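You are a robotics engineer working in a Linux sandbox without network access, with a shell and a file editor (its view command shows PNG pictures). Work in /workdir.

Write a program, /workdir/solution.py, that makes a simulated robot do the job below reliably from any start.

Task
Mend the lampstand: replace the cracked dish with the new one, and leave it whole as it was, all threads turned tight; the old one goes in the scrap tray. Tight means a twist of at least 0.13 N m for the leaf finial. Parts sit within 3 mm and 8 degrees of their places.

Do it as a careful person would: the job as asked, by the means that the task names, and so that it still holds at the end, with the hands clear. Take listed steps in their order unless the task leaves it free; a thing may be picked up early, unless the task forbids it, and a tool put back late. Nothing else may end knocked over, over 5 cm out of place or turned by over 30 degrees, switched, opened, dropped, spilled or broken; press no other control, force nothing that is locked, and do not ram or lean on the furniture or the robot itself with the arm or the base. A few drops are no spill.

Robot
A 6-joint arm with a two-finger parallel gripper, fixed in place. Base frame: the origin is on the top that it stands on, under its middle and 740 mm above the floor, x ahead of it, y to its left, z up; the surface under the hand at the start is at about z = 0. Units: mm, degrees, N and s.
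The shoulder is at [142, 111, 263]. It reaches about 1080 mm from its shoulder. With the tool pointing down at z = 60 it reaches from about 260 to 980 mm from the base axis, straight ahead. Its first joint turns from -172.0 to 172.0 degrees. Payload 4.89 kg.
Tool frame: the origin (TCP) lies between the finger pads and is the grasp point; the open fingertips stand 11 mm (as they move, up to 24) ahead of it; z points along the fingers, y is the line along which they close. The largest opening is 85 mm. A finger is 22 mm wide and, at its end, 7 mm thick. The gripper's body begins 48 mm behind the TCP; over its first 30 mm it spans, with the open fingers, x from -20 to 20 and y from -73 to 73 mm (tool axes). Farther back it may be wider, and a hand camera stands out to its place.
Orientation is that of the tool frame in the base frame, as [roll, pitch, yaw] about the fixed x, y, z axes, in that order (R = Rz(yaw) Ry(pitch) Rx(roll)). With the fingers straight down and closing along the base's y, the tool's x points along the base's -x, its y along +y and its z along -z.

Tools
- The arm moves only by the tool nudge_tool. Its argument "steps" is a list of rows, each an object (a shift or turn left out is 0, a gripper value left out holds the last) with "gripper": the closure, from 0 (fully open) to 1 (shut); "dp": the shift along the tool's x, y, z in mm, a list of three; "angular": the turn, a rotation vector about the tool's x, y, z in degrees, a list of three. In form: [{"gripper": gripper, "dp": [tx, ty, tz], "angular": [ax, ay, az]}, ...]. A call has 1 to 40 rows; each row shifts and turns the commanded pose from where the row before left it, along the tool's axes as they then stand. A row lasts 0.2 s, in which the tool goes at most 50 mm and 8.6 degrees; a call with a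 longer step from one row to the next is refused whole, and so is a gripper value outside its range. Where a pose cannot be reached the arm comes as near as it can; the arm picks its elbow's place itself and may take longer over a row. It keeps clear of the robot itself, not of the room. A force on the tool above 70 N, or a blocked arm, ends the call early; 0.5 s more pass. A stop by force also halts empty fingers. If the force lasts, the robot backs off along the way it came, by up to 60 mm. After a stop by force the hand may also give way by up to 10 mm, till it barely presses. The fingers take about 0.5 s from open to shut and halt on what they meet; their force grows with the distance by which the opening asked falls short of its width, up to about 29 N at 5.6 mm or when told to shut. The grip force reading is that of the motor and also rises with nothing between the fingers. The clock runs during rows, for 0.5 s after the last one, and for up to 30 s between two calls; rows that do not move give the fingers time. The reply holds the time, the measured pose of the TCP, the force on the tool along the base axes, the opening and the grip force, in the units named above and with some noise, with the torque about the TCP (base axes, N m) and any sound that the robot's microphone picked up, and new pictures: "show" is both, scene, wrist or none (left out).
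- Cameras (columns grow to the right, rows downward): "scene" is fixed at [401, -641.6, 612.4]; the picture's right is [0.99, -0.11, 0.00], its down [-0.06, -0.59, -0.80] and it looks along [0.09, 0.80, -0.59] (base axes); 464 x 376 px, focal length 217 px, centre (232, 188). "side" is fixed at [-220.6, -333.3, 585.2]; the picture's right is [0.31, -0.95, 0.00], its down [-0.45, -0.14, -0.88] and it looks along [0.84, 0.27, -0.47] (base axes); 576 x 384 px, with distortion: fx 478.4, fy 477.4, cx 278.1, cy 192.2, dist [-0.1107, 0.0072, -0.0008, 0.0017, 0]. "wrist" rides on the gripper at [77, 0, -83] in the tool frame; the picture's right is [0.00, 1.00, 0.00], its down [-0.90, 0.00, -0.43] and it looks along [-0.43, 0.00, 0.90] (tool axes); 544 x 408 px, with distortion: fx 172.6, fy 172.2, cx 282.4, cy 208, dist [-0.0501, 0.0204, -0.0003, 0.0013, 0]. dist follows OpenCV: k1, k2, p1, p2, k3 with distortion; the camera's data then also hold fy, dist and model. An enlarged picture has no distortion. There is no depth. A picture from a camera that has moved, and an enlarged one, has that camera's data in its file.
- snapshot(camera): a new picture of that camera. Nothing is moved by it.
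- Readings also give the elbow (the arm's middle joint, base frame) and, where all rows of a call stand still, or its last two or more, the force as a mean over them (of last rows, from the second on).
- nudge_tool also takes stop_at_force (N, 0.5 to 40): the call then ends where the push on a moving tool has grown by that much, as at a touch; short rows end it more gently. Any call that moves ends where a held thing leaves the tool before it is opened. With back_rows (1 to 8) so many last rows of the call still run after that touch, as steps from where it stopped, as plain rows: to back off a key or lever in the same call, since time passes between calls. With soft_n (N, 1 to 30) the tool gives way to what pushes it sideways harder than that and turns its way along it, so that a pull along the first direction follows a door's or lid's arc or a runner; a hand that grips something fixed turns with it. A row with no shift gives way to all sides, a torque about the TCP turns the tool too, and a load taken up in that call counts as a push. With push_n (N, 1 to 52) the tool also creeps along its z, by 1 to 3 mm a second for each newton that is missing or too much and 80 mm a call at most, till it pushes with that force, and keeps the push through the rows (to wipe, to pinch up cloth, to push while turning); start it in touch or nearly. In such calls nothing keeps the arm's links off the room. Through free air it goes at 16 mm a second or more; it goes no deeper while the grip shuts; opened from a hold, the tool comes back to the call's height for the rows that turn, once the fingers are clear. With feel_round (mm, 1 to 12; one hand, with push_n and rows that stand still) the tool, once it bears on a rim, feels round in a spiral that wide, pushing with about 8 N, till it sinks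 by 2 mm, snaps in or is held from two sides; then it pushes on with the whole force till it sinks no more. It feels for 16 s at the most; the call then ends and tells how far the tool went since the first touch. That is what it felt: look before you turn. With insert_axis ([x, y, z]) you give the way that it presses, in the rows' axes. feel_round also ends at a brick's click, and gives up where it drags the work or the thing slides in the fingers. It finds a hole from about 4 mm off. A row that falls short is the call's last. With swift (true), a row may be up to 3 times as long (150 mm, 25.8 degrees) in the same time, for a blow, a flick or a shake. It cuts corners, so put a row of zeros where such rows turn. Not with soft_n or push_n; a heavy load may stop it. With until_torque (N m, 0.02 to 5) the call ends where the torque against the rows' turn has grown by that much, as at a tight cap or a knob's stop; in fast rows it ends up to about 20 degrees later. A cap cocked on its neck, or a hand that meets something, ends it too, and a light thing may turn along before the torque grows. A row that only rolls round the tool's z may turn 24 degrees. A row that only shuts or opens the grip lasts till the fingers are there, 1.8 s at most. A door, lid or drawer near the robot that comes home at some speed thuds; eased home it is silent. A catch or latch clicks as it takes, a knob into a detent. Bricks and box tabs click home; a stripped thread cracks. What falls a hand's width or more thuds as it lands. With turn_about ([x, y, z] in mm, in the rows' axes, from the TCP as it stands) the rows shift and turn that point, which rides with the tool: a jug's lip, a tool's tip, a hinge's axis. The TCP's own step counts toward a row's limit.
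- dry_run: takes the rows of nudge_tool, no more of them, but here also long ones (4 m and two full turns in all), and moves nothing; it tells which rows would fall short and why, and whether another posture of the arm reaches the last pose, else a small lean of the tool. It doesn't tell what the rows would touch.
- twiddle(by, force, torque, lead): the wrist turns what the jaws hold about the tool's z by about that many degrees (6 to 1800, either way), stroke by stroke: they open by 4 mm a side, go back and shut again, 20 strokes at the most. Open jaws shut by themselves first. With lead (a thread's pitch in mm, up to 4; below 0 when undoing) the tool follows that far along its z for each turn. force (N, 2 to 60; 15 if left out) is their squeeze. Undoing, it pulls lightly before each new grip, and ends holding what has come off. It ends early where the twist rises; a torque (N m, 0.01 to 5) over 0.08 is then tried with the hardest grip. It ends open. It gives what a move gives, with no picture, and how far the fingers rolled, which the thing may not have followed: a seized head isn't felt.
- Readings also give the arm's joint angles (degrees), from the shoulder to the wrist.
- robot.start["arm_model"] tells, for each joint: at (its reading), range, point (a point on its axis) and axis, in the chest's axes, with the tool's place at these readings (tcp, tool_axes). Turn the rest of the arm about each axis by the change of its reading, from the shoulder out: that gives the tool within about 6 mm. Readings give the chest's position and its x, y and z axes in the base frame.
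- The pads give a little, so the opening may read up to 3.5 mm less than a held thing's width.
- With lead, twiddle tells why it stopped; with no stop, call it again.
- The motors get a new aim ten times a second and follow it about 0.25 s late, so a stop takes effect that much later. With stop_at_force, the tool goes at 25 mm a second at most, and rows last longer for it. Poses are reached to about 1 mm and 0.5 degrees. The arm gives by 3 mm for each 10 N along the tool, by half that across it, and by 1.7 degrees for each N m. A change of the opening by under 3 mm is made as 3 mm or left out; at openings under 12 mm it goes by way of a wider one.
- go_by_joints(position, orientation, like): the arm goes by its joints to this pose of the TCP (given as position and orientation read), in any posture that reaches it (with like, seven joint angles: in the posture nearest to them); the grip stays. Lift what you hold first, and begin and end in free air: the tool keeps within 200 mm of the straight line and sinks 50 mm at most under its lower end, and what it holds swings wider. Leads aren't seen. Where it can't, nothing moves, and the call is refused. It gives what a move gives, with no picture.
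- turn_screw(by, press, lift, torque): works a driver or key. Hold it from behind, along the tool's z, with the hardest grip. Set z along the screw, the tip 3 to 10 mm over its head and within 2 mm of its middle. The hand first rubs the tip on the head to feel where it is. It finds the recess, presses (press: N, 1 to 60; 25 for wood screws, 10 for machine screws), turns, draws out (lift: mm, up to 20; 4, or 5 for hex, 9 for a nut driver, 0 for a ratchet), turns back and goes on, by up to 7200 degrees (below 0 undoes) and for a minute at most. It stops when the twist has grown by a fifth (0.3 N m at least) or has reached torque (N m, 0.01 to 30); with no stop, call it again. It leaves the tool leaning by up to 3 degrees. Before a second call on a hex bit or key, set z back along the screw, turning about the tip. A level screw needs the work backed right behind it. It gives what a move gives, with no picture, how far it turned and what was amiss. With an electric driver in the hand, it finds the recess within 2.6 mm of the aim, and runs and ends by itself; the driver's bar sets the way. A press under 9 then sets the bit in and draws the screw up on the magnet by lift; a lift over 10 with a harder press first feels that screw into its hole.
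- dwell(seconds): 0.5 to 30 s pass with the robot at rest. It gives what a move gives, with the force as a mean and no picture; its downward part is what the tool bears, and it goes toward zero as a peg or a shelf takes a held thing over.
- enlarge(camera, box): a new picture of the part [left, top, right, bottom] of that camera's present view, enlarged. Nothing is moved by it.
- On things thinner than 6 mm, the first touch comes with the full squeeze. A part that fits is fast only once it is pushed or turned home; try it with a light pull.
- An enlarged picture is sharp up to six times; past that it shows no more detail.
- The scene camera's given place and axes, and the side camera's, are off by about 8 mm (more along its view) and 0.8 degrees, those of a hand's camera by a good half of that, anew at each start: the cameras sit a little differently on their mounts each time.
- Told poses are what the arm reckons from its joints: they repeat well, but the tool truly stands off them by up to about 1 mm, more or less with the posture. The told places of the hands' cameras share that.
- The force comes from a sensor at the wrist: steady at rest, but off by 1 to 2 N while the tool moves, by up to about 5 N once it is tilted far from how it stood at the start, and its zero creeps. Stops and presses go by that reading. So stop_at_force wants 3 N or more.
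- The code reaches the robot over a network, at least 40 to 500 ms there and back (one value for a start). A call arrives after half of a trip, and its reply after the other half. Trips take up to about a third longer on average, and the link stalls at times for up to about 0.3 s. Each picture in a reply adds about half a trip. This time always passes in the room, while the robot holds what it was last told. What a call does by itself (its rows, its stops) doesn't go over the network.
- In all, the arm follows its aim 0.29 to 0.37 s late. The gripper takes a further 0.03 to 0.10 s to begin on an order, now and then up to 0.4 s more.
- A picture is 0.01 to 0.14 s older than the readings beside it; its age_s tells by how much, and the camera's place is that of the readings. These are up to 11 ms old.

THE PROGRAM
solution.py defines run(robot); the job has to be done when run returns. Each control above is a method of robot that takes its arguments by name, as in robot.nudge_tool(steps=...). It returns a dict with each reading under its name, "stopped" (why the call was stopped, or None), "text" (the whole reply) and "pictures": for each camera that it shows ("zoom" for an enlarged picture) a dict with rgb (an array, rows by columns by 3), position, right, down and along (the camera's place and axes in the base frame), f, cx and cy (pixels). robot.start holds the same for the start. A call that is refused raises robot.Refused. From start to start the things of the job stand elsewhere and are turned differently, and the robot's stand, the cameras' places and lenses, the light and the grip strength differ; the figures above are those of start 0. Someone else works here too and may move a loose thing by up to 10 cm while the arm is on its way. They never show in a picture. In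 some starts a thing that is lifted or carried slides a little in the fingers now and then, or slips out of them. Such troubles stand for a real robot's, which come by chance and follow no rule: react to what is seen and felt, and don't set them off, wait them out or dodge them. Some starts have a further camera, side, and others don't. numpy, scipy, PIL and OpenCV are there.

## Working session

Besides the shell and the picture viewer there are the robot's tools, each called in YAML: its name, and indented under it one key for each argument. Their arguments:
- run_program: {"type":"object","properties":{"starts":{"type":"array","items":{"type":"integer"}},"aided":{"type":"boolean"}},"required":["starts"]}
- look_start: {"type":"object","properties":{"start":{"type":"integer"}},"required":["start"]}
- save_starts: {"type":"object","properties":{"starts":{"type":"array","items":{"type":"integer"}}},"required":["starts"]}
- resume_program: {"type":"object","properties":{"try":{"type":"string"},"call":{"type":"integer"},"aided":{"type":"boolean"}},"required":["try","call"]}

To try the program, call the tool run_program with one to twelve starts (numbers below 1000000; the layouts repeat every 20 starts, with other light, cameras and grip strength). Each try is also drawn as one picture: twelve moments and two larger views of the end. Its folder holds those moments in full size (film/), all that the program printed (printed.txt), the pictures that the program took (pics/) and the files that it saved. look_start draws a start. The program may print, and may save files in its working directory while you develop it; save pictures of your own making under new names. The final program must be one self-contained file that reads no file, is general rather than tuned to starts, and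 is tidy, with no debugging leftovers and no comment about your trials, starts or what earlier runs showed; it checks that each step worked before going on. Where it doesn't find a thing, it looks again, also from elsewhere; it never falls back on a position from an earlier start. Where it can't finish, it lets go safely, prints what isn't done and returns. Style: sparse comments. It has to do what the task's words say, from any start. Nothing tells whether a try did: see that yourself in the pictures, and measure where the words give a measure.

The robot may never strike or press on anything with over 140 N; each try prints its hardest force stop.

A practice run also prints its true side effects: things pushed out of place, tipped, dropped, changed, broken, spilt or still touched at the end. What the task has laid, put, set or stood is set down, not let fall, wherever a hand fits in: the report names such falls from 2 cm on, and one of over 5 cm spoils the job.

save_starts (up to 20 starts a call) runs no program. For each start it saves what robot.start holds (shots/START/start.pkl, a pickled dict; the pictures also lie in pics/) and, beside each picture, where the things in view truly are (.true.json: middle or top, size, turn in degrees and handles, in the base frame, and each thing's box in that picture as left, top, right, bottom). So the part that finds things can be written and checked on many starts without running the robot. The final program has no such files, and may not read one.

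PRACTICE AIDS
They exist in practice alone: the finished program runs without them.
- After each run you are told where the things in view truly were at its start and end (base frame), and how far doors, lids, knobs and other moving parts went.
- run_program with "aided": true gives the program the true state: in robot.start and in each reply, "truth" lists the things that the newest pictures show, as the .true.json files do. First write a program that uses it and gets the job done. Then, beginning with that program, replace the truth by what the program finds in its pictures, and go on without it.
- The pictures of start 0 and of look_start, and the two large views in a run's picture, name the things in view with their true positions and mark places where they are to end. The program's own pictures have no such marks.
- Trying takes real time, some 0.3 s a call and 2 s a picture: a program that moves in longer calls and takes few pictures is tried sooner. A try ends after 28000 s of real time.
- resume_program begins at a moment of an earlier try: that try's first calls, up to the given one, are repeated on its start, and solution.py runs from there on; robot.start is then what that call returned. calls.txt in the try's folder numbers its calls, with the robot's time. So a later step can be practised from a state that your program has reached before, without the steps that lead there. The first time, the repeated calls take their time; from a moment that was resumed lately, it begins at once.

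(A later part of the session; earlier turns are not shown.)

```bash
cd /workdir && ls && wc -l src/* && cat src/a_head.py src/b_shapes.py
```

```text
aided.py
base.py
build.py
dev.py
devsuffix.py
inject.py
mont.py
mounts.pkl
pics
pk.py
rect.py
rep.py
runs
shots
show.py
solution.py
src
start0
t1.py
t2.py
t3.py
t4.py
v
   98 src/a_head.py
  138 src/b_shapes.py
  288 src/c_view.py
  250 src/d_arm.py
  628 src/e_job.py
 1402 total
"""Mend the lampstand: take it apart, swap the cracked dish and screw it together again.

Parts are found by matching their edges in the hand camera, whose mount is first
calibrated on the lamp. Units are mm, degrees and N; frames are the robot's base frame.
"""
from dataclasses import dataclass
from functools import lru_cache

import cv2
import numpy as np
from scipy import ndimage
from scipy.optimize import least_squares
from scipy.spatial.transform import Rotation

UP = np.array([0.0, 0.0, 1.0])
GRIP_DEPTH = 18.0  # how far ahead of the TCP the pads bear on a part


class Mishap(Exception):
    """A step went wrong in a way that a new look and another try may mend."""


class GiveUp(Exception):
    """The job can't be finished."""


def vec(*values):
    return np.array(values, float)


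def norm(v):
    return np.linalg.norm(v, axis=-1)


def spin(rotvec):
    return Rotation.from_rotvec(rotvec, degrees=True).as_matrix()


def toward(a, b):
    """The least turn that takes one unit vector to another."""
    axis = np.cross(a, b)
    return axis * np.degrees(np.arctan2(norm(axis), a @ b)) / max(norm(axis), 1e-9)


def heading(angle):
    return vec(np.cos(np.radians(angle)), np.sin(np.radians(angle)), 0)


def bearing(v):
    return np.degrees(np.arctan2(v[1], v[0]))


def wrap(angle, period=360.0):
    return (angle + period / 2) % period - period / 2


def flat(p, z=0.0):
    return vec(p[0], p[1], z)


def grid(half, step):
    line = np.arange(-np.ceil(half / step), np.ceil(half / step) + 1) * step
    x, y = np.meshgrid(line, line)
    return np.stack([x.ravel(), y.ravel(), np.zeros(x.size)], 1)


@dataclass
class Pose:
    R: np.ndarray
    t: np.ndarray

    def __call__(self, points):
        return points @ self.R.T + self.t

    def __matmul__(self, other):
        return Pose(self.R @ other.R, self(other.t))

    def inverse(self):
        return Pose(self.R.T, -self.R.T @ self.t)

    def shifted(self, by):
        return Pose(self.R, self.t + by)

    def turned(self, angle, about):
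        """Turned about the vertical through a point."""
        return upright(about, angle) @ self.shifted(-about)

    @property
    def lean(self):
        return np.degrees(np.arccos(np.clip(self.R[2, 2], -1, 1)))

    @property
    def yaw(self):
        return bearing(self.R[:, 0])


def upright(t, yaw=0.0):
    return Pose(spin(UP * yaw), np.array(t, float))


# ---------------------------------------------------------------- the parts

class Shape:
    """Turned pieces (radius, height outlines) on one axis, with an optional flat leaf."""
    CELL, MARGIN = 0.25, 30.0

    def __init__(self, pieces, leaf=None):
        self.pieces = [np.array(p, float) for p in pieces]
        self.leaf = None if leaf is None else np.array(leaf, float)
        corners = np.vstack(self.pieces + ([] if leaf is None else [self.leaf]))
        self.radius, self.height = corners.max(0)
        self.middle = UP * (corners[:, 1].min() + self.height) / 2
        self.size = np.hypot(self.radius, self.height - self.middle[2])
        ring = np.array([heading(a) for a in range(0, 360, 15)])
        self.hulls = [np.vstack([r * ring + z * UP for r, z in piece[i:i + 2]])
                      for piece in self.pieces for i in range(len(piece) - 1)]
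        if leaf is not None:
            self.hulls.append(np.array([(s * x, y, z) for x, z in leaf for s in (-1, 1)
                                        for y in (-LEAF_HALF, LEAF_HALF)]))
        self.skin = np.unique(np.vstack(self.hulls).round(2), axis=0)
        self.turned = self._distances(self.pieces)
        self.blade = None if leaf is None else self._distances([self.leaf])

    def _distances(self, outlines):
        size = (vec(self.height + 2 * self.MARGIN, self.radius + self.MARGIN) / self.CELL).astype(int)
        solid = np.zeros(size, np.uint8)
        for outline in outlines:
            cv2.fillPoly(solid, [np.round((outline + (0, self.MARGIN)) / self.CELL).astype(np.int32)], 1)
        return self.CELL * (ndimage.distance_transform_edt(1 - solid) - ndimage.distance_transform_edt(solid))

    def _lookup(self, table, r, z):
        row, col = ((z + self.MARGIN) / self.CELL + 0.5).astype(int), (r / self.CELL + 0.5).astype(int)
        near_row, near_col = row.clip(0, table.shape[0] - 1), col.clip(0, table.shape[1] - 1)
        return table[near_row, near_col] + 0.9 * self.CELL * np.maximum(abs(row - near_row), col - near_col)

    def distance(self, P):
        x, y, z = P[..., 0], P[..., 1], P[..., 2]
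        d = self._lookup(self.turned, np.hypot(x, y), z)
        if self.leaf is not None:
            d = np.minimum(d, np.maximum(self._lookup(self.blade, abs(x), z), abs(y) - LEAF_HALF))
        return d

    def resting(self, axes, place):
        """The pose with these axes in which the shape lies on a level surface, its middle over the place."""
        return Pose(axes, place - flat(axes @ self.middle, (self.skin @ axes[2]).min()))

    def edges(self, eye, spacing):
        """Points and tangents of the creases and silhouettes for an eye in the shape's frame."""
        out = []
        rho, phi = max(np.hypot(eye[0], eye[1]), 1e-6), np.arctan2(eye[1], eye[0])

        def line(a, b):
            n = max(1, int(round(norm(b - a) / spacing)))
            out.append((a + np.outer((np.arange(n) + 0.5) / n, b - a), np.tile((b - a) / norm(b - a), (n, 1))))

        for piece in self.pieces:
            along = np.diff(piece, axis=0)
            along /= norm(along)[:, None]
            normal = np.stack([along[:, 1], -along[:, 0]], 1)
            for i, (nr, nz) in enumerate(normal):
                (r, z), (r1, z1) = piece[i], piece[i + 1]
                if abs(nr) > 1e-6 and abs(c := (nr * r + nz * (z - eye[2])) / (nr * rho)) < 1:
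                    for a in (phi + np.arccos(c), phi - np.arccos(c)):
                        line(vec(r * np.cos(a), r * np.sin(a), z), vec(r1 * np.cos(a), r1 * np.sin(a), z1))
                if i == 0 or r < 1:
                    continue
                a = np.linspace(0, 2 * np.pi, max(16, int(2 * np.pi * r / spacing)), endpoint=False)
                if along[i] @ along[i - 1] > np.cos(np.radians(38)):
                    facing = np.outer(rho * np.cos(a - phi) - r, normal[i - 1:i + 1, 0]) \
                        + (eye[2] - z) * normal[i - 1:i + 1, 1]
                    a = a[facing[:, 0] * facing[:, 1] < 0]
                out.append((np.stack([r * np.cos(a), r * np.sin(a), z + 0 * a], 1),
                            np.stack([-np.sin(a), np.cos(a), 0 * a], 1)))
        if self.leaf is not None:
            for (x, z), (x1, z1) in zip(self.leaf[1:-1], self.leaf[2:]):
                for sx in (-1, 1):
                    for y in (-LEAF_HALF, LEAF_HALF):
                        line(vec(sx * x, y, z), vec(sx * x1, y, z1))
            line(vec(0, -LEAF_HALF, self.height), vec(0, LEAF_HALF, self.height))
        return np.vstack([p for p, _ in out]), np.vstack([t for _, t in out])


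class Fingers:
    """The fingers as boxes in the tool frame, for what they hide from the hand camera."""
    middle, size = vec(0, 0, -10), 70.0

    def __init__(self, gap):
        self.boxes = [(vec(0, gap / 2 + 7, 5), vec(12, 7.5, 20)), (vec(0, gap / 2 + 19, -40), vec(19, 16, 30))]

    def distance(self, P):
        folded = np.stack([P[..., 0], abs(P[..., 1]), P[..., 2]], -1)
        return np.min([(abs(folded - centre) - half).max(-1) for centre, half in self.boxes], 0)


@dataclass
class Part:
    shape: Shape
    seat: float  # height of its underside on the lamp
    hold: float  # height of the grip above its underside
    tilt: float  # of the hand, so that the rod passes beside the palm
    width: float
    opening: float
    waist: tuple  # lower end, upper end and width of the round piece to take it by when it has fallen


LEAF_HALF = 3.0
LEAF = [(0, 20.5), (5.4, 20.5), (10, 23), (13.4, 27), (15, 33), (13.9, 37), (0, 58)]
COLLAR = [(3, 8), (3, 0), (13, 0), (13, 12.5), (7, 16.5), (6, 20.5), (0, 20.5)]
DISH = [(3.6, 0), (30, 0), (44, 2.5), (53, 8.3), (58, 15), (53.8, 15), (49.9, 10.2), (42, 5.5), (30, 3),
        (14, 2.5), (11, 5), (12.5, 24), (3.6, 24), (3.6, 0)]
WICK = [(3.6, 0), (21.7, 0), (30.2, 3.1), (36, 11.2), (33.3, 11.3), (30, 7), (26, 4.3), (21, 3), (14, 2.5),
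        (11, 5.3), (12.5, 20), (3.6, 20), (3.6, 0)]
STEM = [(3.7, 0), (12.7, 0), (15, 1), (15, 3.5), (10, 7.5), (17.8, 20.2), (18, 28.2), (11, 35.3), (10, 39.4),
        (15, 41.4), (15, 44), (3.7, 44), (3.7, 0)]
FOOT = [(0, 0), (75, 0), (75, 4), (72, 5.5), (63, 6.5), (60, 11.7), (41.5, 23.7), (21, 33.5), (12.2, 40.8),
        (17.8, 45.4), (10.8, 51.4), (17, 62.7), (17, 66.6), (10, 74.5), (16, 78.6), (16, 82), (0, 82)]
ROD = [(0, 82), (3, 82), (3, 177.6), (1.9, 179), (0, 179)]
ROD_TOP = 179.0
ROD_TIP = Shape([[(0, 169.5), (3, 169.5)] + ROD[2:]])

FINIAL, WICK_DISH, VASE, OLD, NEW = "leaf finial", "small wick dish", "vase stem", "cracked dish", "new dish"
PARTS = {
    FINIAL: Part(Shape([COLLAR], LEAF), seat=170, hold=32, tilt=0, width=6, opening=46, waist=(1, 12.5, 26)),
    WICK_DISH: Part(Shape([WICK]), seat=150, hold=13, tilt=0, width=23, opening=35, waist=(7, 20, 24)),
    VASE: Part(Shape([STEM]), seat=106, hold=22, tilt=0, width=35, opening=52, waist=(20, 28, 36)),
    OLD: Part(Shape([DISH]), seat=82, hold=18.5, tilt=-27, width=23, opening=38, waist=(9, 24, 24)),
    NEW: Part(Shape([DISH]), seat=82, hold=18.5, tilt=-27, width=23, opening=38, waist=(9, 24, 24)),
}
TRAY_SIDE, TRAY_FLOOR, TRAY_WALL = 160.0, 4.0, 18.0


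@lru_cache(None)
def lamp_shape(stack):
    """The lamp with these parts on its rod; the finial, which turns, is a body of its own."""
    pieces = [PARTS[name].shape.pieces[0] + (0, PARTS[name].seat) for name in stack if name != FINIAL]
    return Shape([FOOT] + pieces + ([] if FINIAL in stack else [ROD]))
```

```bash
cd /workdir && cat src/c_view.py
```

```text
# ---------------------------------------------------------------- seeing

class View:
    """A picture with its camera; `mount` corrects the told place (mm) and axes (degrees)."""

    def __init__(self, picture, mount=np.zeros(6)):
        self.rgb = picture["rgb"]
        self.told = Pose(np.array([picture[k] for k in ("right", "down", "along")], float).T,
                         np.array(picture["position"], float))
        self.focal = vec(picture["f"], picture.get("fy", picture["f"]))
        self.centre = vec(picture["cx"], picture["cy"]) - 0.5
        self.dist = picture.get("dist")
        self.mount(mount)
        smooth = cv2.GaussianBlur(np.log(self.rgb.astype(np.float32) + 25), (0, 0), 1.0)
        gx, gy = (cv2.Scharr(smooth, cv2.CV_32F, *d) / 32 for d in ((1, 0), (0, 1)))
        self.tensor = np.stack([(gx * gx - gy * gy).sum(2), 2 * (gx * gy).sum(2), (gx * gx + gy * gy).sum(2)], 2)
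        self.floor = 4 * float(np.median(self.tensor[..., 2])) + 1e-4
        self.fields = {}
        self.wood, self.brass, self.blue = self._colours()

    def _colours(self):
        level = np.log(cv2.GaussianBlur(self.rgb.astype(np.float32), (0, 0), 1.0) + 8)
        red, yellow = level[..., 0] - level[..., 1], level[..., 1] - level[..., 2]
        red0, yellow0 = 0.3, 0.39
        for tolerance in (0.16, 0.1):
            near = (abs(red - red0) < tolerance) & (abs(yellow - yellow0) < tolerance)
            if near.mean() > 0.08:
                red0, yellow0 = np.median(red[near]), np.median(yellow[near])
        wood = (abs(red - red0) < 0.13) & (abs(yellow - yellow0) < 0.15)
        brass = (yellow > yellow0 + 0.2) & (red < red0 + 0.6 * (yellow - yellow0))
        return wood, ndimage.binary_fill_holes(ndimage.binary_closing(brass, iterations=2)), (red < -0.08) & (yellow < 0)

    def mount(self, mount):
        self.pose = self.told @ Pose(spin(mount[3:]), mount[:3])

    def pixels(self, P):
        q = (P - self.pose.t) @ self.pose.R
        x, y = (q[..., i] / np.maximum(q[..., 2], 1.0) for i in (0, 1))
        if self.dist is not None:
            k1, k2, p1, p2, k3 = self.dist
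            r2 = np.minimum(x * x + y * y, 5.0)
            gain = 1 + r2 * (k1 + r2 * (k2 + r2 * k3))
            x, y = x * gain + 2 * p1 * x * y + p2 * (r2 + 2 * x * x), y * gain + p1 * (r2 + 2 * y * y) + 2 * p2 * x * y
        return np.stack([x, y], -1) * self.focal + self.centre

    def scale(self, point):
        return self.focal[0] / max((point - self.pose.t) @ self.pose.R[:, 2], 30.0)

    def sample(self, image, uv):
        """The image's nearest pixels, and whether each lies in the picture."""
        u, v = (np.round(uv[..., i]).astype(int) for i in (0, 1))
        uc, vc = np.clip(u, 0, image.shape[1] - 1), np.clip(v, 0, image.shape[0] - 1)
        return image[vc, uc], (u == uc) & (v == vc)

    def on_plane(self, uv, z):
        k = np.array([[self.focal[0], 0, self.centre[0]], [0, self.focal[1], self.centre[1]], [0, 0, 1]])
        xy = cv2.undistortPoints(np.array(uv, float).reshape(-1, 1, 2), k, self.dist)[:, 0]
        rays = np.c_[xy, np.ones(len(xy))] @ self.pose.R.T
        return self.pose.t + rays * ((z - self.pose.t[2]) / np.minimum(rays[:, 2:], -1e-3))

    def silhouette(self, shape, pose):
        mask = np.zeros(self.wood.shape, np.uint8)
        for hull in shape.hulls:
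            corners = np.round(self.pixels(pose(hull)).clip(-5000, 5000)).astype(np.int32)
            cv2.fillConvexPoly(mask, cv2.convexHull(corners), 1)
        return mask > 0

    def field(self, blur):
        """Edge directions as doubled angles, near unit length on any clear edge."""
        blur = max(0.5, round(blur * 2) / 2)
        if blur not in self.fields:
            t = cv2.GaussianBlur(self.tensor, (0, 0), blur)
            self.fields[blur] = t[..., :2] / (t[..., 2:] + self.floor)
        return self.fields[blur]

    def outline(self, shape, pose, others=(), spacing=2.0):
        """The shape's visible edge points and their normals in the picture."""
        P, T = shape.edges(pose.inverse()(self.pose.t), spacing)
        P, T = pose(P), T @ pose.R.T
        for body, at in [(shape, pose), *others]:
            local = at.inverse()(P)
            rays = at.inverse()(self.pose.t) - local
            rays /= norm(rays)[:, None]
            nearest = ((body.middle - local) * rays).sum(1)
            near = norm(np.cross(body.middle - local, rays)) < body.size + 1
            steps = np.maximum(nearest[near] - body.size, 0.7)[:, None] + np.arange(0, 2 * body.size, 1.5)
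            seen = ~near
            seen[near] = body.distance(local[near, None] + steps[..., None] * rays[near, None]).min(1) > -0.55
            P, T = P[seen], T[seen]
        along = self.pixels(P + 0.05 * T) - self.pixels(P - 0.05 * T)
        keep = norm(along) > 0.03 * self.scale(pose.t)
        return P[keep], (along[:, ::-1] * (1, -1))[keep] / norm(along[keep])[:, None]

    def agreement(self, P, normals, shifts, slack):
        """For each shift of the points, how well the picture's edges run along them (up to 1)."""
        if len(P) < 8:
            return np.zeros(len(shifts))
        field = self.field(slack * self.scale(P.mean(0)))
        doubled = np.stack([normals[:, 0] ** 2 - normals[:, 1] ** 2, 2 * normals[:, 0] * normals[:, 1]], 1)
        values, seen = self.sample(field, self.pixels(P + shifts[:, None]))
        return ((values * doubled).sum(2) * seen).sum(1) / np.maximum(seen.sum(1), 0.7 * len(P))

    def match(self, P, normals, reach):
        """The nearest clear edge within `reach` mm of each point: its pixel and a weight."""
        span = max(2.0, reach * self.scale(P.mean(0)))
        steps = np.arange(-span - 0.5, span + 0.75, 0.5)
        uv = self.pixels(P)
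        line = (uv[:, None] + steps[:, None] * normals[:, None]).astype(np.float32)
        t = cv2.remap(self.tensor, line[..., 0], line[..., 1], cv2.INTER_LINEAR)
        nx, ny = normals[:, :1], normals[:, 1:]
        across = t[..., 0] * (nx * nx - ny * ny) + t[..., 1] * 2 * nx * ny
        mid = across[:, 1:-1]
        clear = (mid / (t[:, 1:-1, 2] + self.floor)).clip(0) * ((mid >= across[:, :-2]) & (mid > across[:, 2:]))
        best = (clear ** 2 * mid.clip(0) ** 0.25 * np.exp(-(steps[1:-1] / span) ** 2)).argmax(1)
        rows = np.arange(len(P))
        a, b, c = (across[rows, best + i] for i in range(3))
        offset = steps[best + 1] + 0.25 * ((a - c) / np.minimum(a - 2 * b + c, -1e-9)).clip(-1, 1)
        weight = clear[rows, best] * (clear[rows, best] > 0.3) * self.sample(self.wood, uv)[1]
        return uv + offset[:, None] * normals, weight


def moved(pose, about, x):
    turn, pivot = spin(x[3:6]), pose(about)
    return Pose(turn @ pose.R, pivot + turn @ (pose.t - pivot) + x[:3])


def refine(views, shape, pose, spread, others=(), reaches=(2.5, 1.5, 0.9), mount=None):
    """Fit the pose to the edges; `spread` is the doubt in x, y, z and the three turns (0 is fixed).

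    Given a guess of the camera's mount error, that is fitted too and returned with the pose.
    """
    spread = np.r_[spread, np.zeros(6) if mount is None else (6, 6, 6, 0.5, 0.5, 0.5)]
    free = spread > 0
    x = np.r_[np.zeros(6), np.zeros(6) if mount is None else mount]

    def place(values):
        x[free] = values
        if mount is not None:
            for view in views:
                view.mount(x[6:])
        return moved(pose, shape.middle, x)

    for reach in reaches:
        now, found = place(x[free]), []
        for view in views:
            P, normals = view.outline(shape, now, others)
            if len(P) >= 8:
                target, weight = view.match(P, normals, reach)
                found.append((view, now.inverse()(P), normals, target, weight / view.scale(P.mean(0))))

        def misfit(values):
            at = place(values)
            parts = [w * ((view.pixels(at(P)) - target) * n).sum(1) for view, P, n, target, w in found]
            return np.concatenate([np.arcsinh(3 * r / reach) for r in parts] + [1.5 * values / spread[free]])

        place(least_squares(misfit, x[free], loss="cauchy", max_nfev=12).x)
    return place(x[free]) if mount is None else (place(x[free]), x[6:])


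def quality(views, shape, pose, others=()):
    return float(np.mean([v.agreement(*v.outline(shape, pose, others), np.zeros((1, 3)), 0.25)[0] for v in views]))


def slide(views, shape, pose, half, step, others=()):
    """The best level shift of the pose within `half` mm, and its agreement."""
    shifts = grid(half, step)
    spacing = max(2.0, step, shape.size / 18)
    total = np.mean([v.agreement(*v.outline(shape, pose, others, spacing), shifts, 0.55 * step) for v in views], 0)
    return pose.shifted(shifts[total.argmax()]), float(total.max())


def locate(views, shape, pose, others=(), half=12):
    """The shape's pose at the same height and lean near the given one, and its agreement."""
    pose = slide(views, shape, pose, half, 1.5, others)[0]
    pose = refine(views, shape, pose, (2, 2, 0, 0, 0, 0 if shape.leaf is None and pose.lean < 5 else 4), others)
    return pose, quality(views, shape, pose, others)


def calibrate(views, shape, pose):
    """The camera's mount error and the shape's pose, from pictures taken all round it."""
    seen = []
    for view in views:
        alone = slide([view], shape, pose, 24, 2.0)[0]
        alone = refine([view], shape, alone, (4, 4, 8, 0, 0, 0), reaches=(4, 3, 2, 1.2))
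        P = view.outline(shape, alone, spacing=8.0)[0]
        seen.append((view, alone.inverse()(P), view.pixels(P)))

    def misfit(x):
        for view in views:
            view.mount(x[3:])
        errors = [(view.pixels(pose.shifted(x[:3])(P)) - uv).ravel() / 4 for view, P, uv in seen]
        return np.concatenate(errors + [x / (50, 50, 1, 6, 6, 6, 0.5, 0.5, 0.5)])

    x = least_squares(misfit, np.zeros(9), loss="soft_l1").x
    return refine(views, shape, pose.shifted(x[:3]), (3, 3, 1, 0, 0, 0), reaches=(2.5, 1.5, 1, 0.8), mount=x[3:])


def candidates(view, shape, count=3):
    """Likely places of an upright brass shape anywhere within reach, with their agreement."""
    places = grid(1000, 8)
    places = places[(norm(places) > 250) & (norm(places) < 1000)]
    inside = shape.skin[::max(1, len(shape.skin) // 40)] * (0.8, 0.8, 1)
    for points in (shape.middle[None], inside):
        brass, seen = view.sample(view.brass, view.pixels(places[:, None] + points))
        cover = (brass & seen).mean(1)
        places, cover = places[cover > 0.6], cover[cover > 0.6]
    found = []
    while len(places) and len(found) < 25:
        start = places[cover.argmax()]
        pose, score = slide([view], shape, upright(start), 24, 3.0)
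        found.append((score, pose))
        far = abs(places - start).max(1) > 24
        places, cover = places[far], cover[far]
    best = []
    for score, pose in sorted(found, key=lambda f: -f[0]):
        if all(norm(pose.t - other.t) > 50 for _, other in best):
            best.append((score, pose))
    return best[:count]


def see_lamp(views, shape):
    """The rough pose of the lamp, wherever it stands."""
    found = [candidate for view in views for candidate in candidates(view, shape)]
    votes = [sum(score ** 2 for score, other in found if norm(other.t - pose.t) < 45) for _, pose in found]
    return found[np.argmax(votes)][1] if found and max(votes) > 0.13 else None


def strays(view, bodies):
    """Brass patches on the table that none of the bodies explains: their places and areas."""
    known = np.zeros_like(view.brass)
    for shape, pose in bodies:
        known |= ndimage.binary_dilation(view.silhouette(shape, pose), iterations=int(4 * view.scale(pose.t)) + 2)
    labels, count = ndimage.label(ndimage.binary_opening(view.brass & ~known))
    found = []
    for label in range(1, count + 1):
        v, u = np.nonzero(labels == label)
        patch = cv2.fillConvexPoly(np.zeros(labels.shape, np.uint8), cv2.convexHull(np.c_[u, v].astype(np.int32)), 1)
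        around = (cv2.dilate(patch, np.ones((17, 17))) > cv2.dilate(patch, np.ones((7, 7)))) & ~known
        place = view.on_plane(np.argwhere(patch).mean(0)[::-1], 12.0)[0]
        if around.any() and (view.wood | view.blue)[around].mean() > 0.5 and norm(place) < 1050:
            found.append((flat(place), patch.sum() / view.scale(place) ** 2))
    return found


def see_tray(view):
    """The pose of the blue square tray, if all of its outline is in the picture."""
    labels, count = ndimage.label(ndimage.binary_closing(view.blue, iterations=2))
    for label in range(1, count + 1):
        v, u = np.nonzero(labels == label)
        if len(u) < 150:
            continue
        points = view.on_plane(np.c_[u, v], 0.6 * TRAY_WALL)[:, :2].astype(np.float32)
        centre, sides, angle = cv2.minAreaRect(points)
        if abs(vec(*sides) - TRAY_SIDE - 4).max() < 14 and norm(vec(*centre)) < 1050:
            return upright(flat(centre), angle)
    return None


def see_fallen(views, shape, places, half, others):
    """The best pose of a shape that lies any way up near one of the places, and its agreement."""
    tries = []
    for lean in range(0, 181, 15):
        for yaw in np.linspace(0, 360, max(1, int(22 * np.sin(np.radians(lean)))), endpoint=False):
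            for roll in (0,) if shape.leaf is None else (0, 45, 90, 135):
                axes = spin(UP * yaw) @ spin(vec(lean, 0, 0)) @ spin(UP * roll)
                tries += [slide(views, shape, shape.resting(axes, place), half, 2.5, others) for place in places]
    fits = [refine(views, shape, pose, (3, 3, 3, 10, 10, 10), others, reaches=(3.5, 2.5, 1.5, 1))
            for pose, _ in sorted(tries, key=lambda t: -t[1])[:10]]
    return max(((pose, quality(views, shape, pose, others)) for pose in fits), key=lambda fit: fit[1])


def see_held(view, shape, expected, gap):
    """The held part's pose and its agreement; `view` and `expected` are in the tool frame."""
    fingers = [(Fingers(gap), upright(vec(0, 0, 0)))]
    shifts = grid(12, 1.5)[:, [0, 2, 1]]
    pivot = expected.inverse()(vec(0, 0, GRIP_DEPTH))
    tries = []
    for angle in (0, -6, 6, -12, 12, -20, 20):
        pose = moved(expected, pivot, vec(0, 0, 0, 0, angle, 0))
        score = view.agreement(*view.outline(shape, pose, fingers), shifts, 0.8) - 0.004 * (norm(shifts) + abs(angle))
        tries.append((score.max(), pose.shifted(shifts[score.argmax()])))
    starts = [expected] + [pose for _, pose in sorted(tries, key=lambda t: -t[0])[:3]]
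    fits = [refine([view], shape, pose, (1, 0.4, 1, 0.5, 1.5, 1), fingers) for pose in starts]
    scores = [quality([view], shape, pose, fingers) for pose in fits]
    best = int(np.argmax(scores + vec(0.04, 0, 0, 0)))
    return fits[best], scores[best]
```

```bash
cd /workdir && cat src/d_arm.py
```

```text
# ---------------------------------------------------------------- the arm and its room

SHOULDER = vec(60, 0, 263)
ROLL_LIMIT, STRETCH_LIMIT = 168.0, 795.0
HAND_BALLS = np.array([(0, 0, -68, 20), (0, 40, -63, 22), (0, -40, -63, 22), (0, 0, -112, 40), (0, 0, -150, 42),
                       (0, 0, -195, 45), (0, 0, -242, 55), (82, 0, -93, 28), (50, 0, -100, 18), (-55, 0, -105, 25)])


def hand(yaw, tilt=0.0):
    """Tool axes with the fingers down; a positive tilt lowers the camera."""
    return spin(UP * yaw) @ np.diag([-1.0, 1, -1]) @ spin(vec(0, -tilt, 0))


class Posture:
    """How the arm stands at a tool pose."""

    def __init__(self, pose):
        self.pose, x, z = pose, pose.R[:, 0], pose.R[:, 2]
        wrist = pose.t - 242 * z
        out = wrist - SHOULDER
        self.base = bearing(out) - np.degrees(np.arcsin(min(134 / norm(out[:2]), 1)))
        side = heading(self.base + 90)
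        back = np.cross(side, z) / norm(np.cross(side, z))
        self.roll = np.degrees(np.arctan2(np.cross(back, x) @ z, back @ x))
        self.wrist_joints = wrist + 100 * back - np.outer((0, 127), side)
        self.stretch = norm(self.wrist_joints[1] - SHOULDER)
        self.reachable = 190 < self.stretch < STRETCH_LIMIT and abs(self.roll) < ROLL_LIMIT and norm(out[:2]) > 240
        level = spin(toward(z, -UP)) @ pose.R
        self.swing = level.T @ toward(-UP, z)
        self.yaw = self.base - self.roll + wrap(bearing(level[:, 1]) - 90 - self.base + self.roll)

    def balls(self, gap):
        """Centres and radii of balls that fill the fingers, the hand and the wrist."""
        tip, half = 24 - 13 * (gap / 85) ** 2.5, gap / 2
        finger = [(x, half + y, z, r) for x0, y, z, r in
                  ((7.5, 3.5, tip - 3.5, 3.5), (5, 6, tip - 20, 6), (3, 12, -18, 12), (2, 17, -42, 18)) for x in (-x0, x0)]
        local = np.vstack([finger, np.array(finger) * (1, -1, 1, 1), HAND_BALLS])
        return np.vstack([self.pose(local[:, :3]), self.wrist_joints]), np.r_[local[:, 3], 50, 55]


def drawn_in(pose):
    """The pose, moved toward the base as far as it would overstretch the arm."""
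    for _ in range(4):
        posture = Posture(pose)
        if posture.stretch < STRETCH_LIMIT + 5:
            break
        pose = pose.shifted((STRETCH_LIMIT + 4 - posture.stretch) * heading(posture.base))
    return pose


def path(start, end, step):
    """Poses on a straight line, turning the way round that the last joint allows."""
    a, b = Posture(start), Posture(end)
    turn = abs(b.yaw - a.yaw) + norm(b.swing - a.swing)
    count = int(np.ceil(max(norm(end.t - start.t) / step, turn / 8, 1)))
    poses = [Pose(hand(a.yaw + s * (b.yaw - a.yaw)) @ spin(a.swing + s * (b.swing - a.swing)),
                  start.t + s * (end.t - start.t)) for s in np.linspace(0, 1, count + 1)]
    return [start] + [drawn_in(pose) for pose in poses[1:-1]] + [end]


def rows_through(poses):
    steps = [a.inverse() @ b for a, b in zip(poses, poses[1:])]
    return [{"dp": s.t.tolist(), "angular": Rotation.from_matrix(s.R).as_rotvec(degrees=True).tolist()} for s in steps]


class Bench:
    """What is known of the table and the things on it. What isn't seen as table counts as tall."""
    CELL, HALF, TALL = 5.0, 1100.0, 280.0

    def __init__(self):
        self.cells = grid(self.HALF, self.CELL)
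        self.open = np.zeros(len(self.cells), bool)
        self._measure()
        self.lamp = self.tray = None
        self.stack = (OLD, VASE, WICK_DISH, FINIAL)
        self.finial = upright(UP * PARTS[FINIAL].seat)  # relative to the lamp
        self.loose = {}

    def _measure(self):
        side = int(np.sqrt(len(self.cells)))
        self.rooms = self.CELL * ndimage.distance_transform_edt(
            ndimage.binary_closing(self.open.reshape(side, side), iterations=3))

    def add(self, view):
        wood, seen = view.sample(ndimage.binary_opening(view.wood | view.blue, iterations=2), view.pixels(self.cells))
        self.open |= wood & seen & (norm(self.cells - view.pose.t) < 2.4 * view.pose.t[2])
        self._measure()

    def account(self, pose, radius):
        self.open |= norm(self.cells - flat(pose.t)) < radius
        self._measure()

    def room(self, points):
        index = np.round((points[..., :2] + self.HALF) / self.CELL).astype(int).clip(0, len(self.rooms) - 1)
        return self.rooms[index[..., 1], index[..., 0]]

    def pose_of(self, name):
        if name not in self.stack:
            return self.loose.get(name)
        return self.lamp @ (self.finial if name == FINIAL else upright(UP * PARTS[name].seat))

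    def bodies(self, but=None):
        found = [(PARTS[name].shape, self.pose_of(name)) for name in PARTS
                 if name != but and (name in self.loose or name == FINIAL and name in self.stack)]
        return [(lamp_shape(tuple(name for name in self.stack if name != but)), self.lamp)] + found

    def clearance(self, centres, radii, but=None):
        """For each ball, the distance to the table and the known things."""
        distances = [shape.distance(pose.inverse()(centres)) for shape, pose in self.bodies(but)]
        distances.append(centres[:, 2] - self.lamp.t[2])
        if self.tray is not None:
            inside = abs(self.tray.inverse()(centres)[:, :2]).max(1) - TRAY_SIDE / 2
            distances.append(np.maximum(abs(inside + 2) - 2, centres[:, 2] - TRAY_WALL))
            distances.append(np.maximum(inside, centres[:, 2] - TRAY_FLOOR))
        return np.min(distances, 0) - radii

    def crowding(self, pose, gap, but=None):
        """A cost for how near the arm comes to things; infinite if it can't take the pose."""
        posture = Posture(pose)
        centres, radii = posture.balls(gap)
        known = self.clearance(centres, radii, but)
        if not posture.reachable or known.min() < 1:
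            return np.inf
        unknown = np.maximum(self.room(centres), centres[:, 2] - self.TALL) - radii
        return float(((25 - known).clip(0) ** 2).sum() + ((40 - unknown).clip(0) ** 2).sum()
                     + max(posture.stretch - 700, 0))

    def headroom(self, centres, radii, margin=18.0):
        """How far the balls have to rise to pass over everything below them."""
        floor = np.where(self.room(centres) < radii + margin, self.TALL, TRAY_WALL)
        for shape, pose in self.bodies():
            skin, middle = pose(shape.skin), pose(shape.middle)
            near = norm((centres - middle)[:, :2]) < norm((skin - middle)[:, :2]).max() + radii + margin
            floor = np.where(near, np.maximum(floor, skin[:, 2].max()), floor)
        return float((floor + margin + radii - centres[:, 2]).max())


class Arm:
    def __init__(self, robot, bench):
        self.robot, self.bench = robot, bench
        self.mount = np.zeros(6)
        self.load = None  # the held part's shape and its pose in the tool frame
        self._read(robot.start)
        self.lens = View(robot.start["pictures"]["wrist"])
        self.camera = self.lens.told = self.pose.inverse() @ self.lens.told

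    def _read(self, reply):
        before = self.gap if self.load else 0
        self.pose = Pose(Rotation.from_euler("xyz", reply["orientation"], degrees=True).as_matrix(),
                         vec(*reply["position"]))
        self.force, self.twist = vec(*reply["ft_force"]), reply["torque"][2]
        self.gap, self.stopped = reply["finger_gap"], reply["stopped"] or ""
        if self.stopped and "changed by" not in self.stopped: log("STOP", self.pose.t, self.stopped[:70])  # DEV
        if "heard" in reply["text"]: log("HEARD", [l for l in reply["text"].split("\n") if "heard" in l])  # DEV
        DEV["clock"] = reply["clock"]  # DEV
        if self.load and (self.gap < before / 2 or "left the tool" in self.stopped):
            self.load = None
            raise Mishap("a part slipped out of the fingers")

    def run(self, rows, **options):
        """Send rows; False if they were stopped."""
        for first in range(0, len(rows), 40):
            self._read(self.robot.nudge_tool(steps=rows[first:first + 40], **options))
            if self.stopped:
                return False
        return True

    def rest(self, rows=3):
        self.run([{}] * rows)

    def jaws(self, gap):
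        self.run([{"gripper": 1 - gap / 85}])

    def go(self, target, step=30.0, touch=None):
        """Move straight to the pose; False if a touch of `touch` N ended the move."""
        done = self.run(rows_through(path(self.pose, target, step)), **({"stop_at_force": touch} if touch else {}))
        if not done and touch:
            return False
        error = target.inverse() @ self.pose
        if not done or norm(error.t) > 10 or Rotation.from_matrix(error.R).magnitude() > np.radians(5):
            log("SHORT", error.t, self.stopped)  # DEV
            raise Mishap("the arm didn't get where it was sent")
        return True

    def shift(self, by, **options):
        return self.go(self.pose.shifted(by), **options)

    def press(self, depth, force, step=1.0):
        """Creep down by up to this depth; True if a touch was felt twice over."""
        bottom = self.pose.t[2] - depth
        for count in range(4):
            height = self.pose.t[2]
            if self.go(Pose(self.pose.R, flat(self.pose.t, bottom)), step, force):
                return False
            if count and height - self.pose.t[2] < 1.2:
                break
        return True

    def roll(self, angle, step=22.5, **options):
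        count = int(np.ceil(abs(angle) / step))
        return self.run([{"angular": [0, 0, angle / count]} for _ in range(count)], **options)

    def settle(self, target):
        for _ in range(6):
            if norm((self.pose.t - target.t)[:2]) < 0.6 and abs(self.pose.t[2] - target.t[2]) < 1.5 \
                    and abs(self.pose.R - target.R).max() < 0.015:
                return
            self.go(target)

    def travel(self, target):
        """Go up, over and down, no higher than is needed."""
        if not Posture(target).reachable:
            raise Mishap("a place is out of reach")
        height = 0.0
        for pose in path(self.pose, target, 15):
            centres, radii = Posture(pose).balls(self.gap)
            if self.load:
                skin = (pose @ self.load[1])(self.load[0].skin[::3])
                centres, radii = np.vstack([centres, skin]), np.r_[radii, np.zeros(len(skin))]
            height = max(height, pose.t[2] + self.bench.headroom(centres, radii))
        for pose in (self.pose, target):
            if height > pose.t[2] + 2:
                self.go(drawn_in(Pose(pose.R, flat(pose.t, height))))
        self.go(target)

    def fingers(self):
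        return Fingers(self.gap), self.pose

    def _view(self, reply, camera):
        keep(self, reply, camera)  # DEV
        return View(reply["pictures"][camera], self.mount)

    def snapshot(self):
        return self._view(self.robot.snapshot(camera="wrist"), "wrist")

    def zoom(self, point, half):
        """An enlarged picture of what lies within `half` mm of the point."""
        self.lens.mount(self.mount)
        local = self.pose.inverse()(point)
        size, span = vec(*self.lens.rgb.shape[1::-1]), max(half * self.lens.scale(local), 34)
        middle = self.lens.pixels(local).clip(20, size - 20)
        box = np.r_[np.maximum(middle - span, 0), np.minimum(middle + span, size)]
        return self._view(self.robot.enlarge(camera="wrist", box=[int(b) for b in box]), "zoom")

    def station(self, point, distance, yaw, tilt):
        """The tool pose from which the hand camera looks at the point."""
        axes = hand(yaw, tilt)
        return Pose(axes, point - axes @ self.camera(UP * distance))
```

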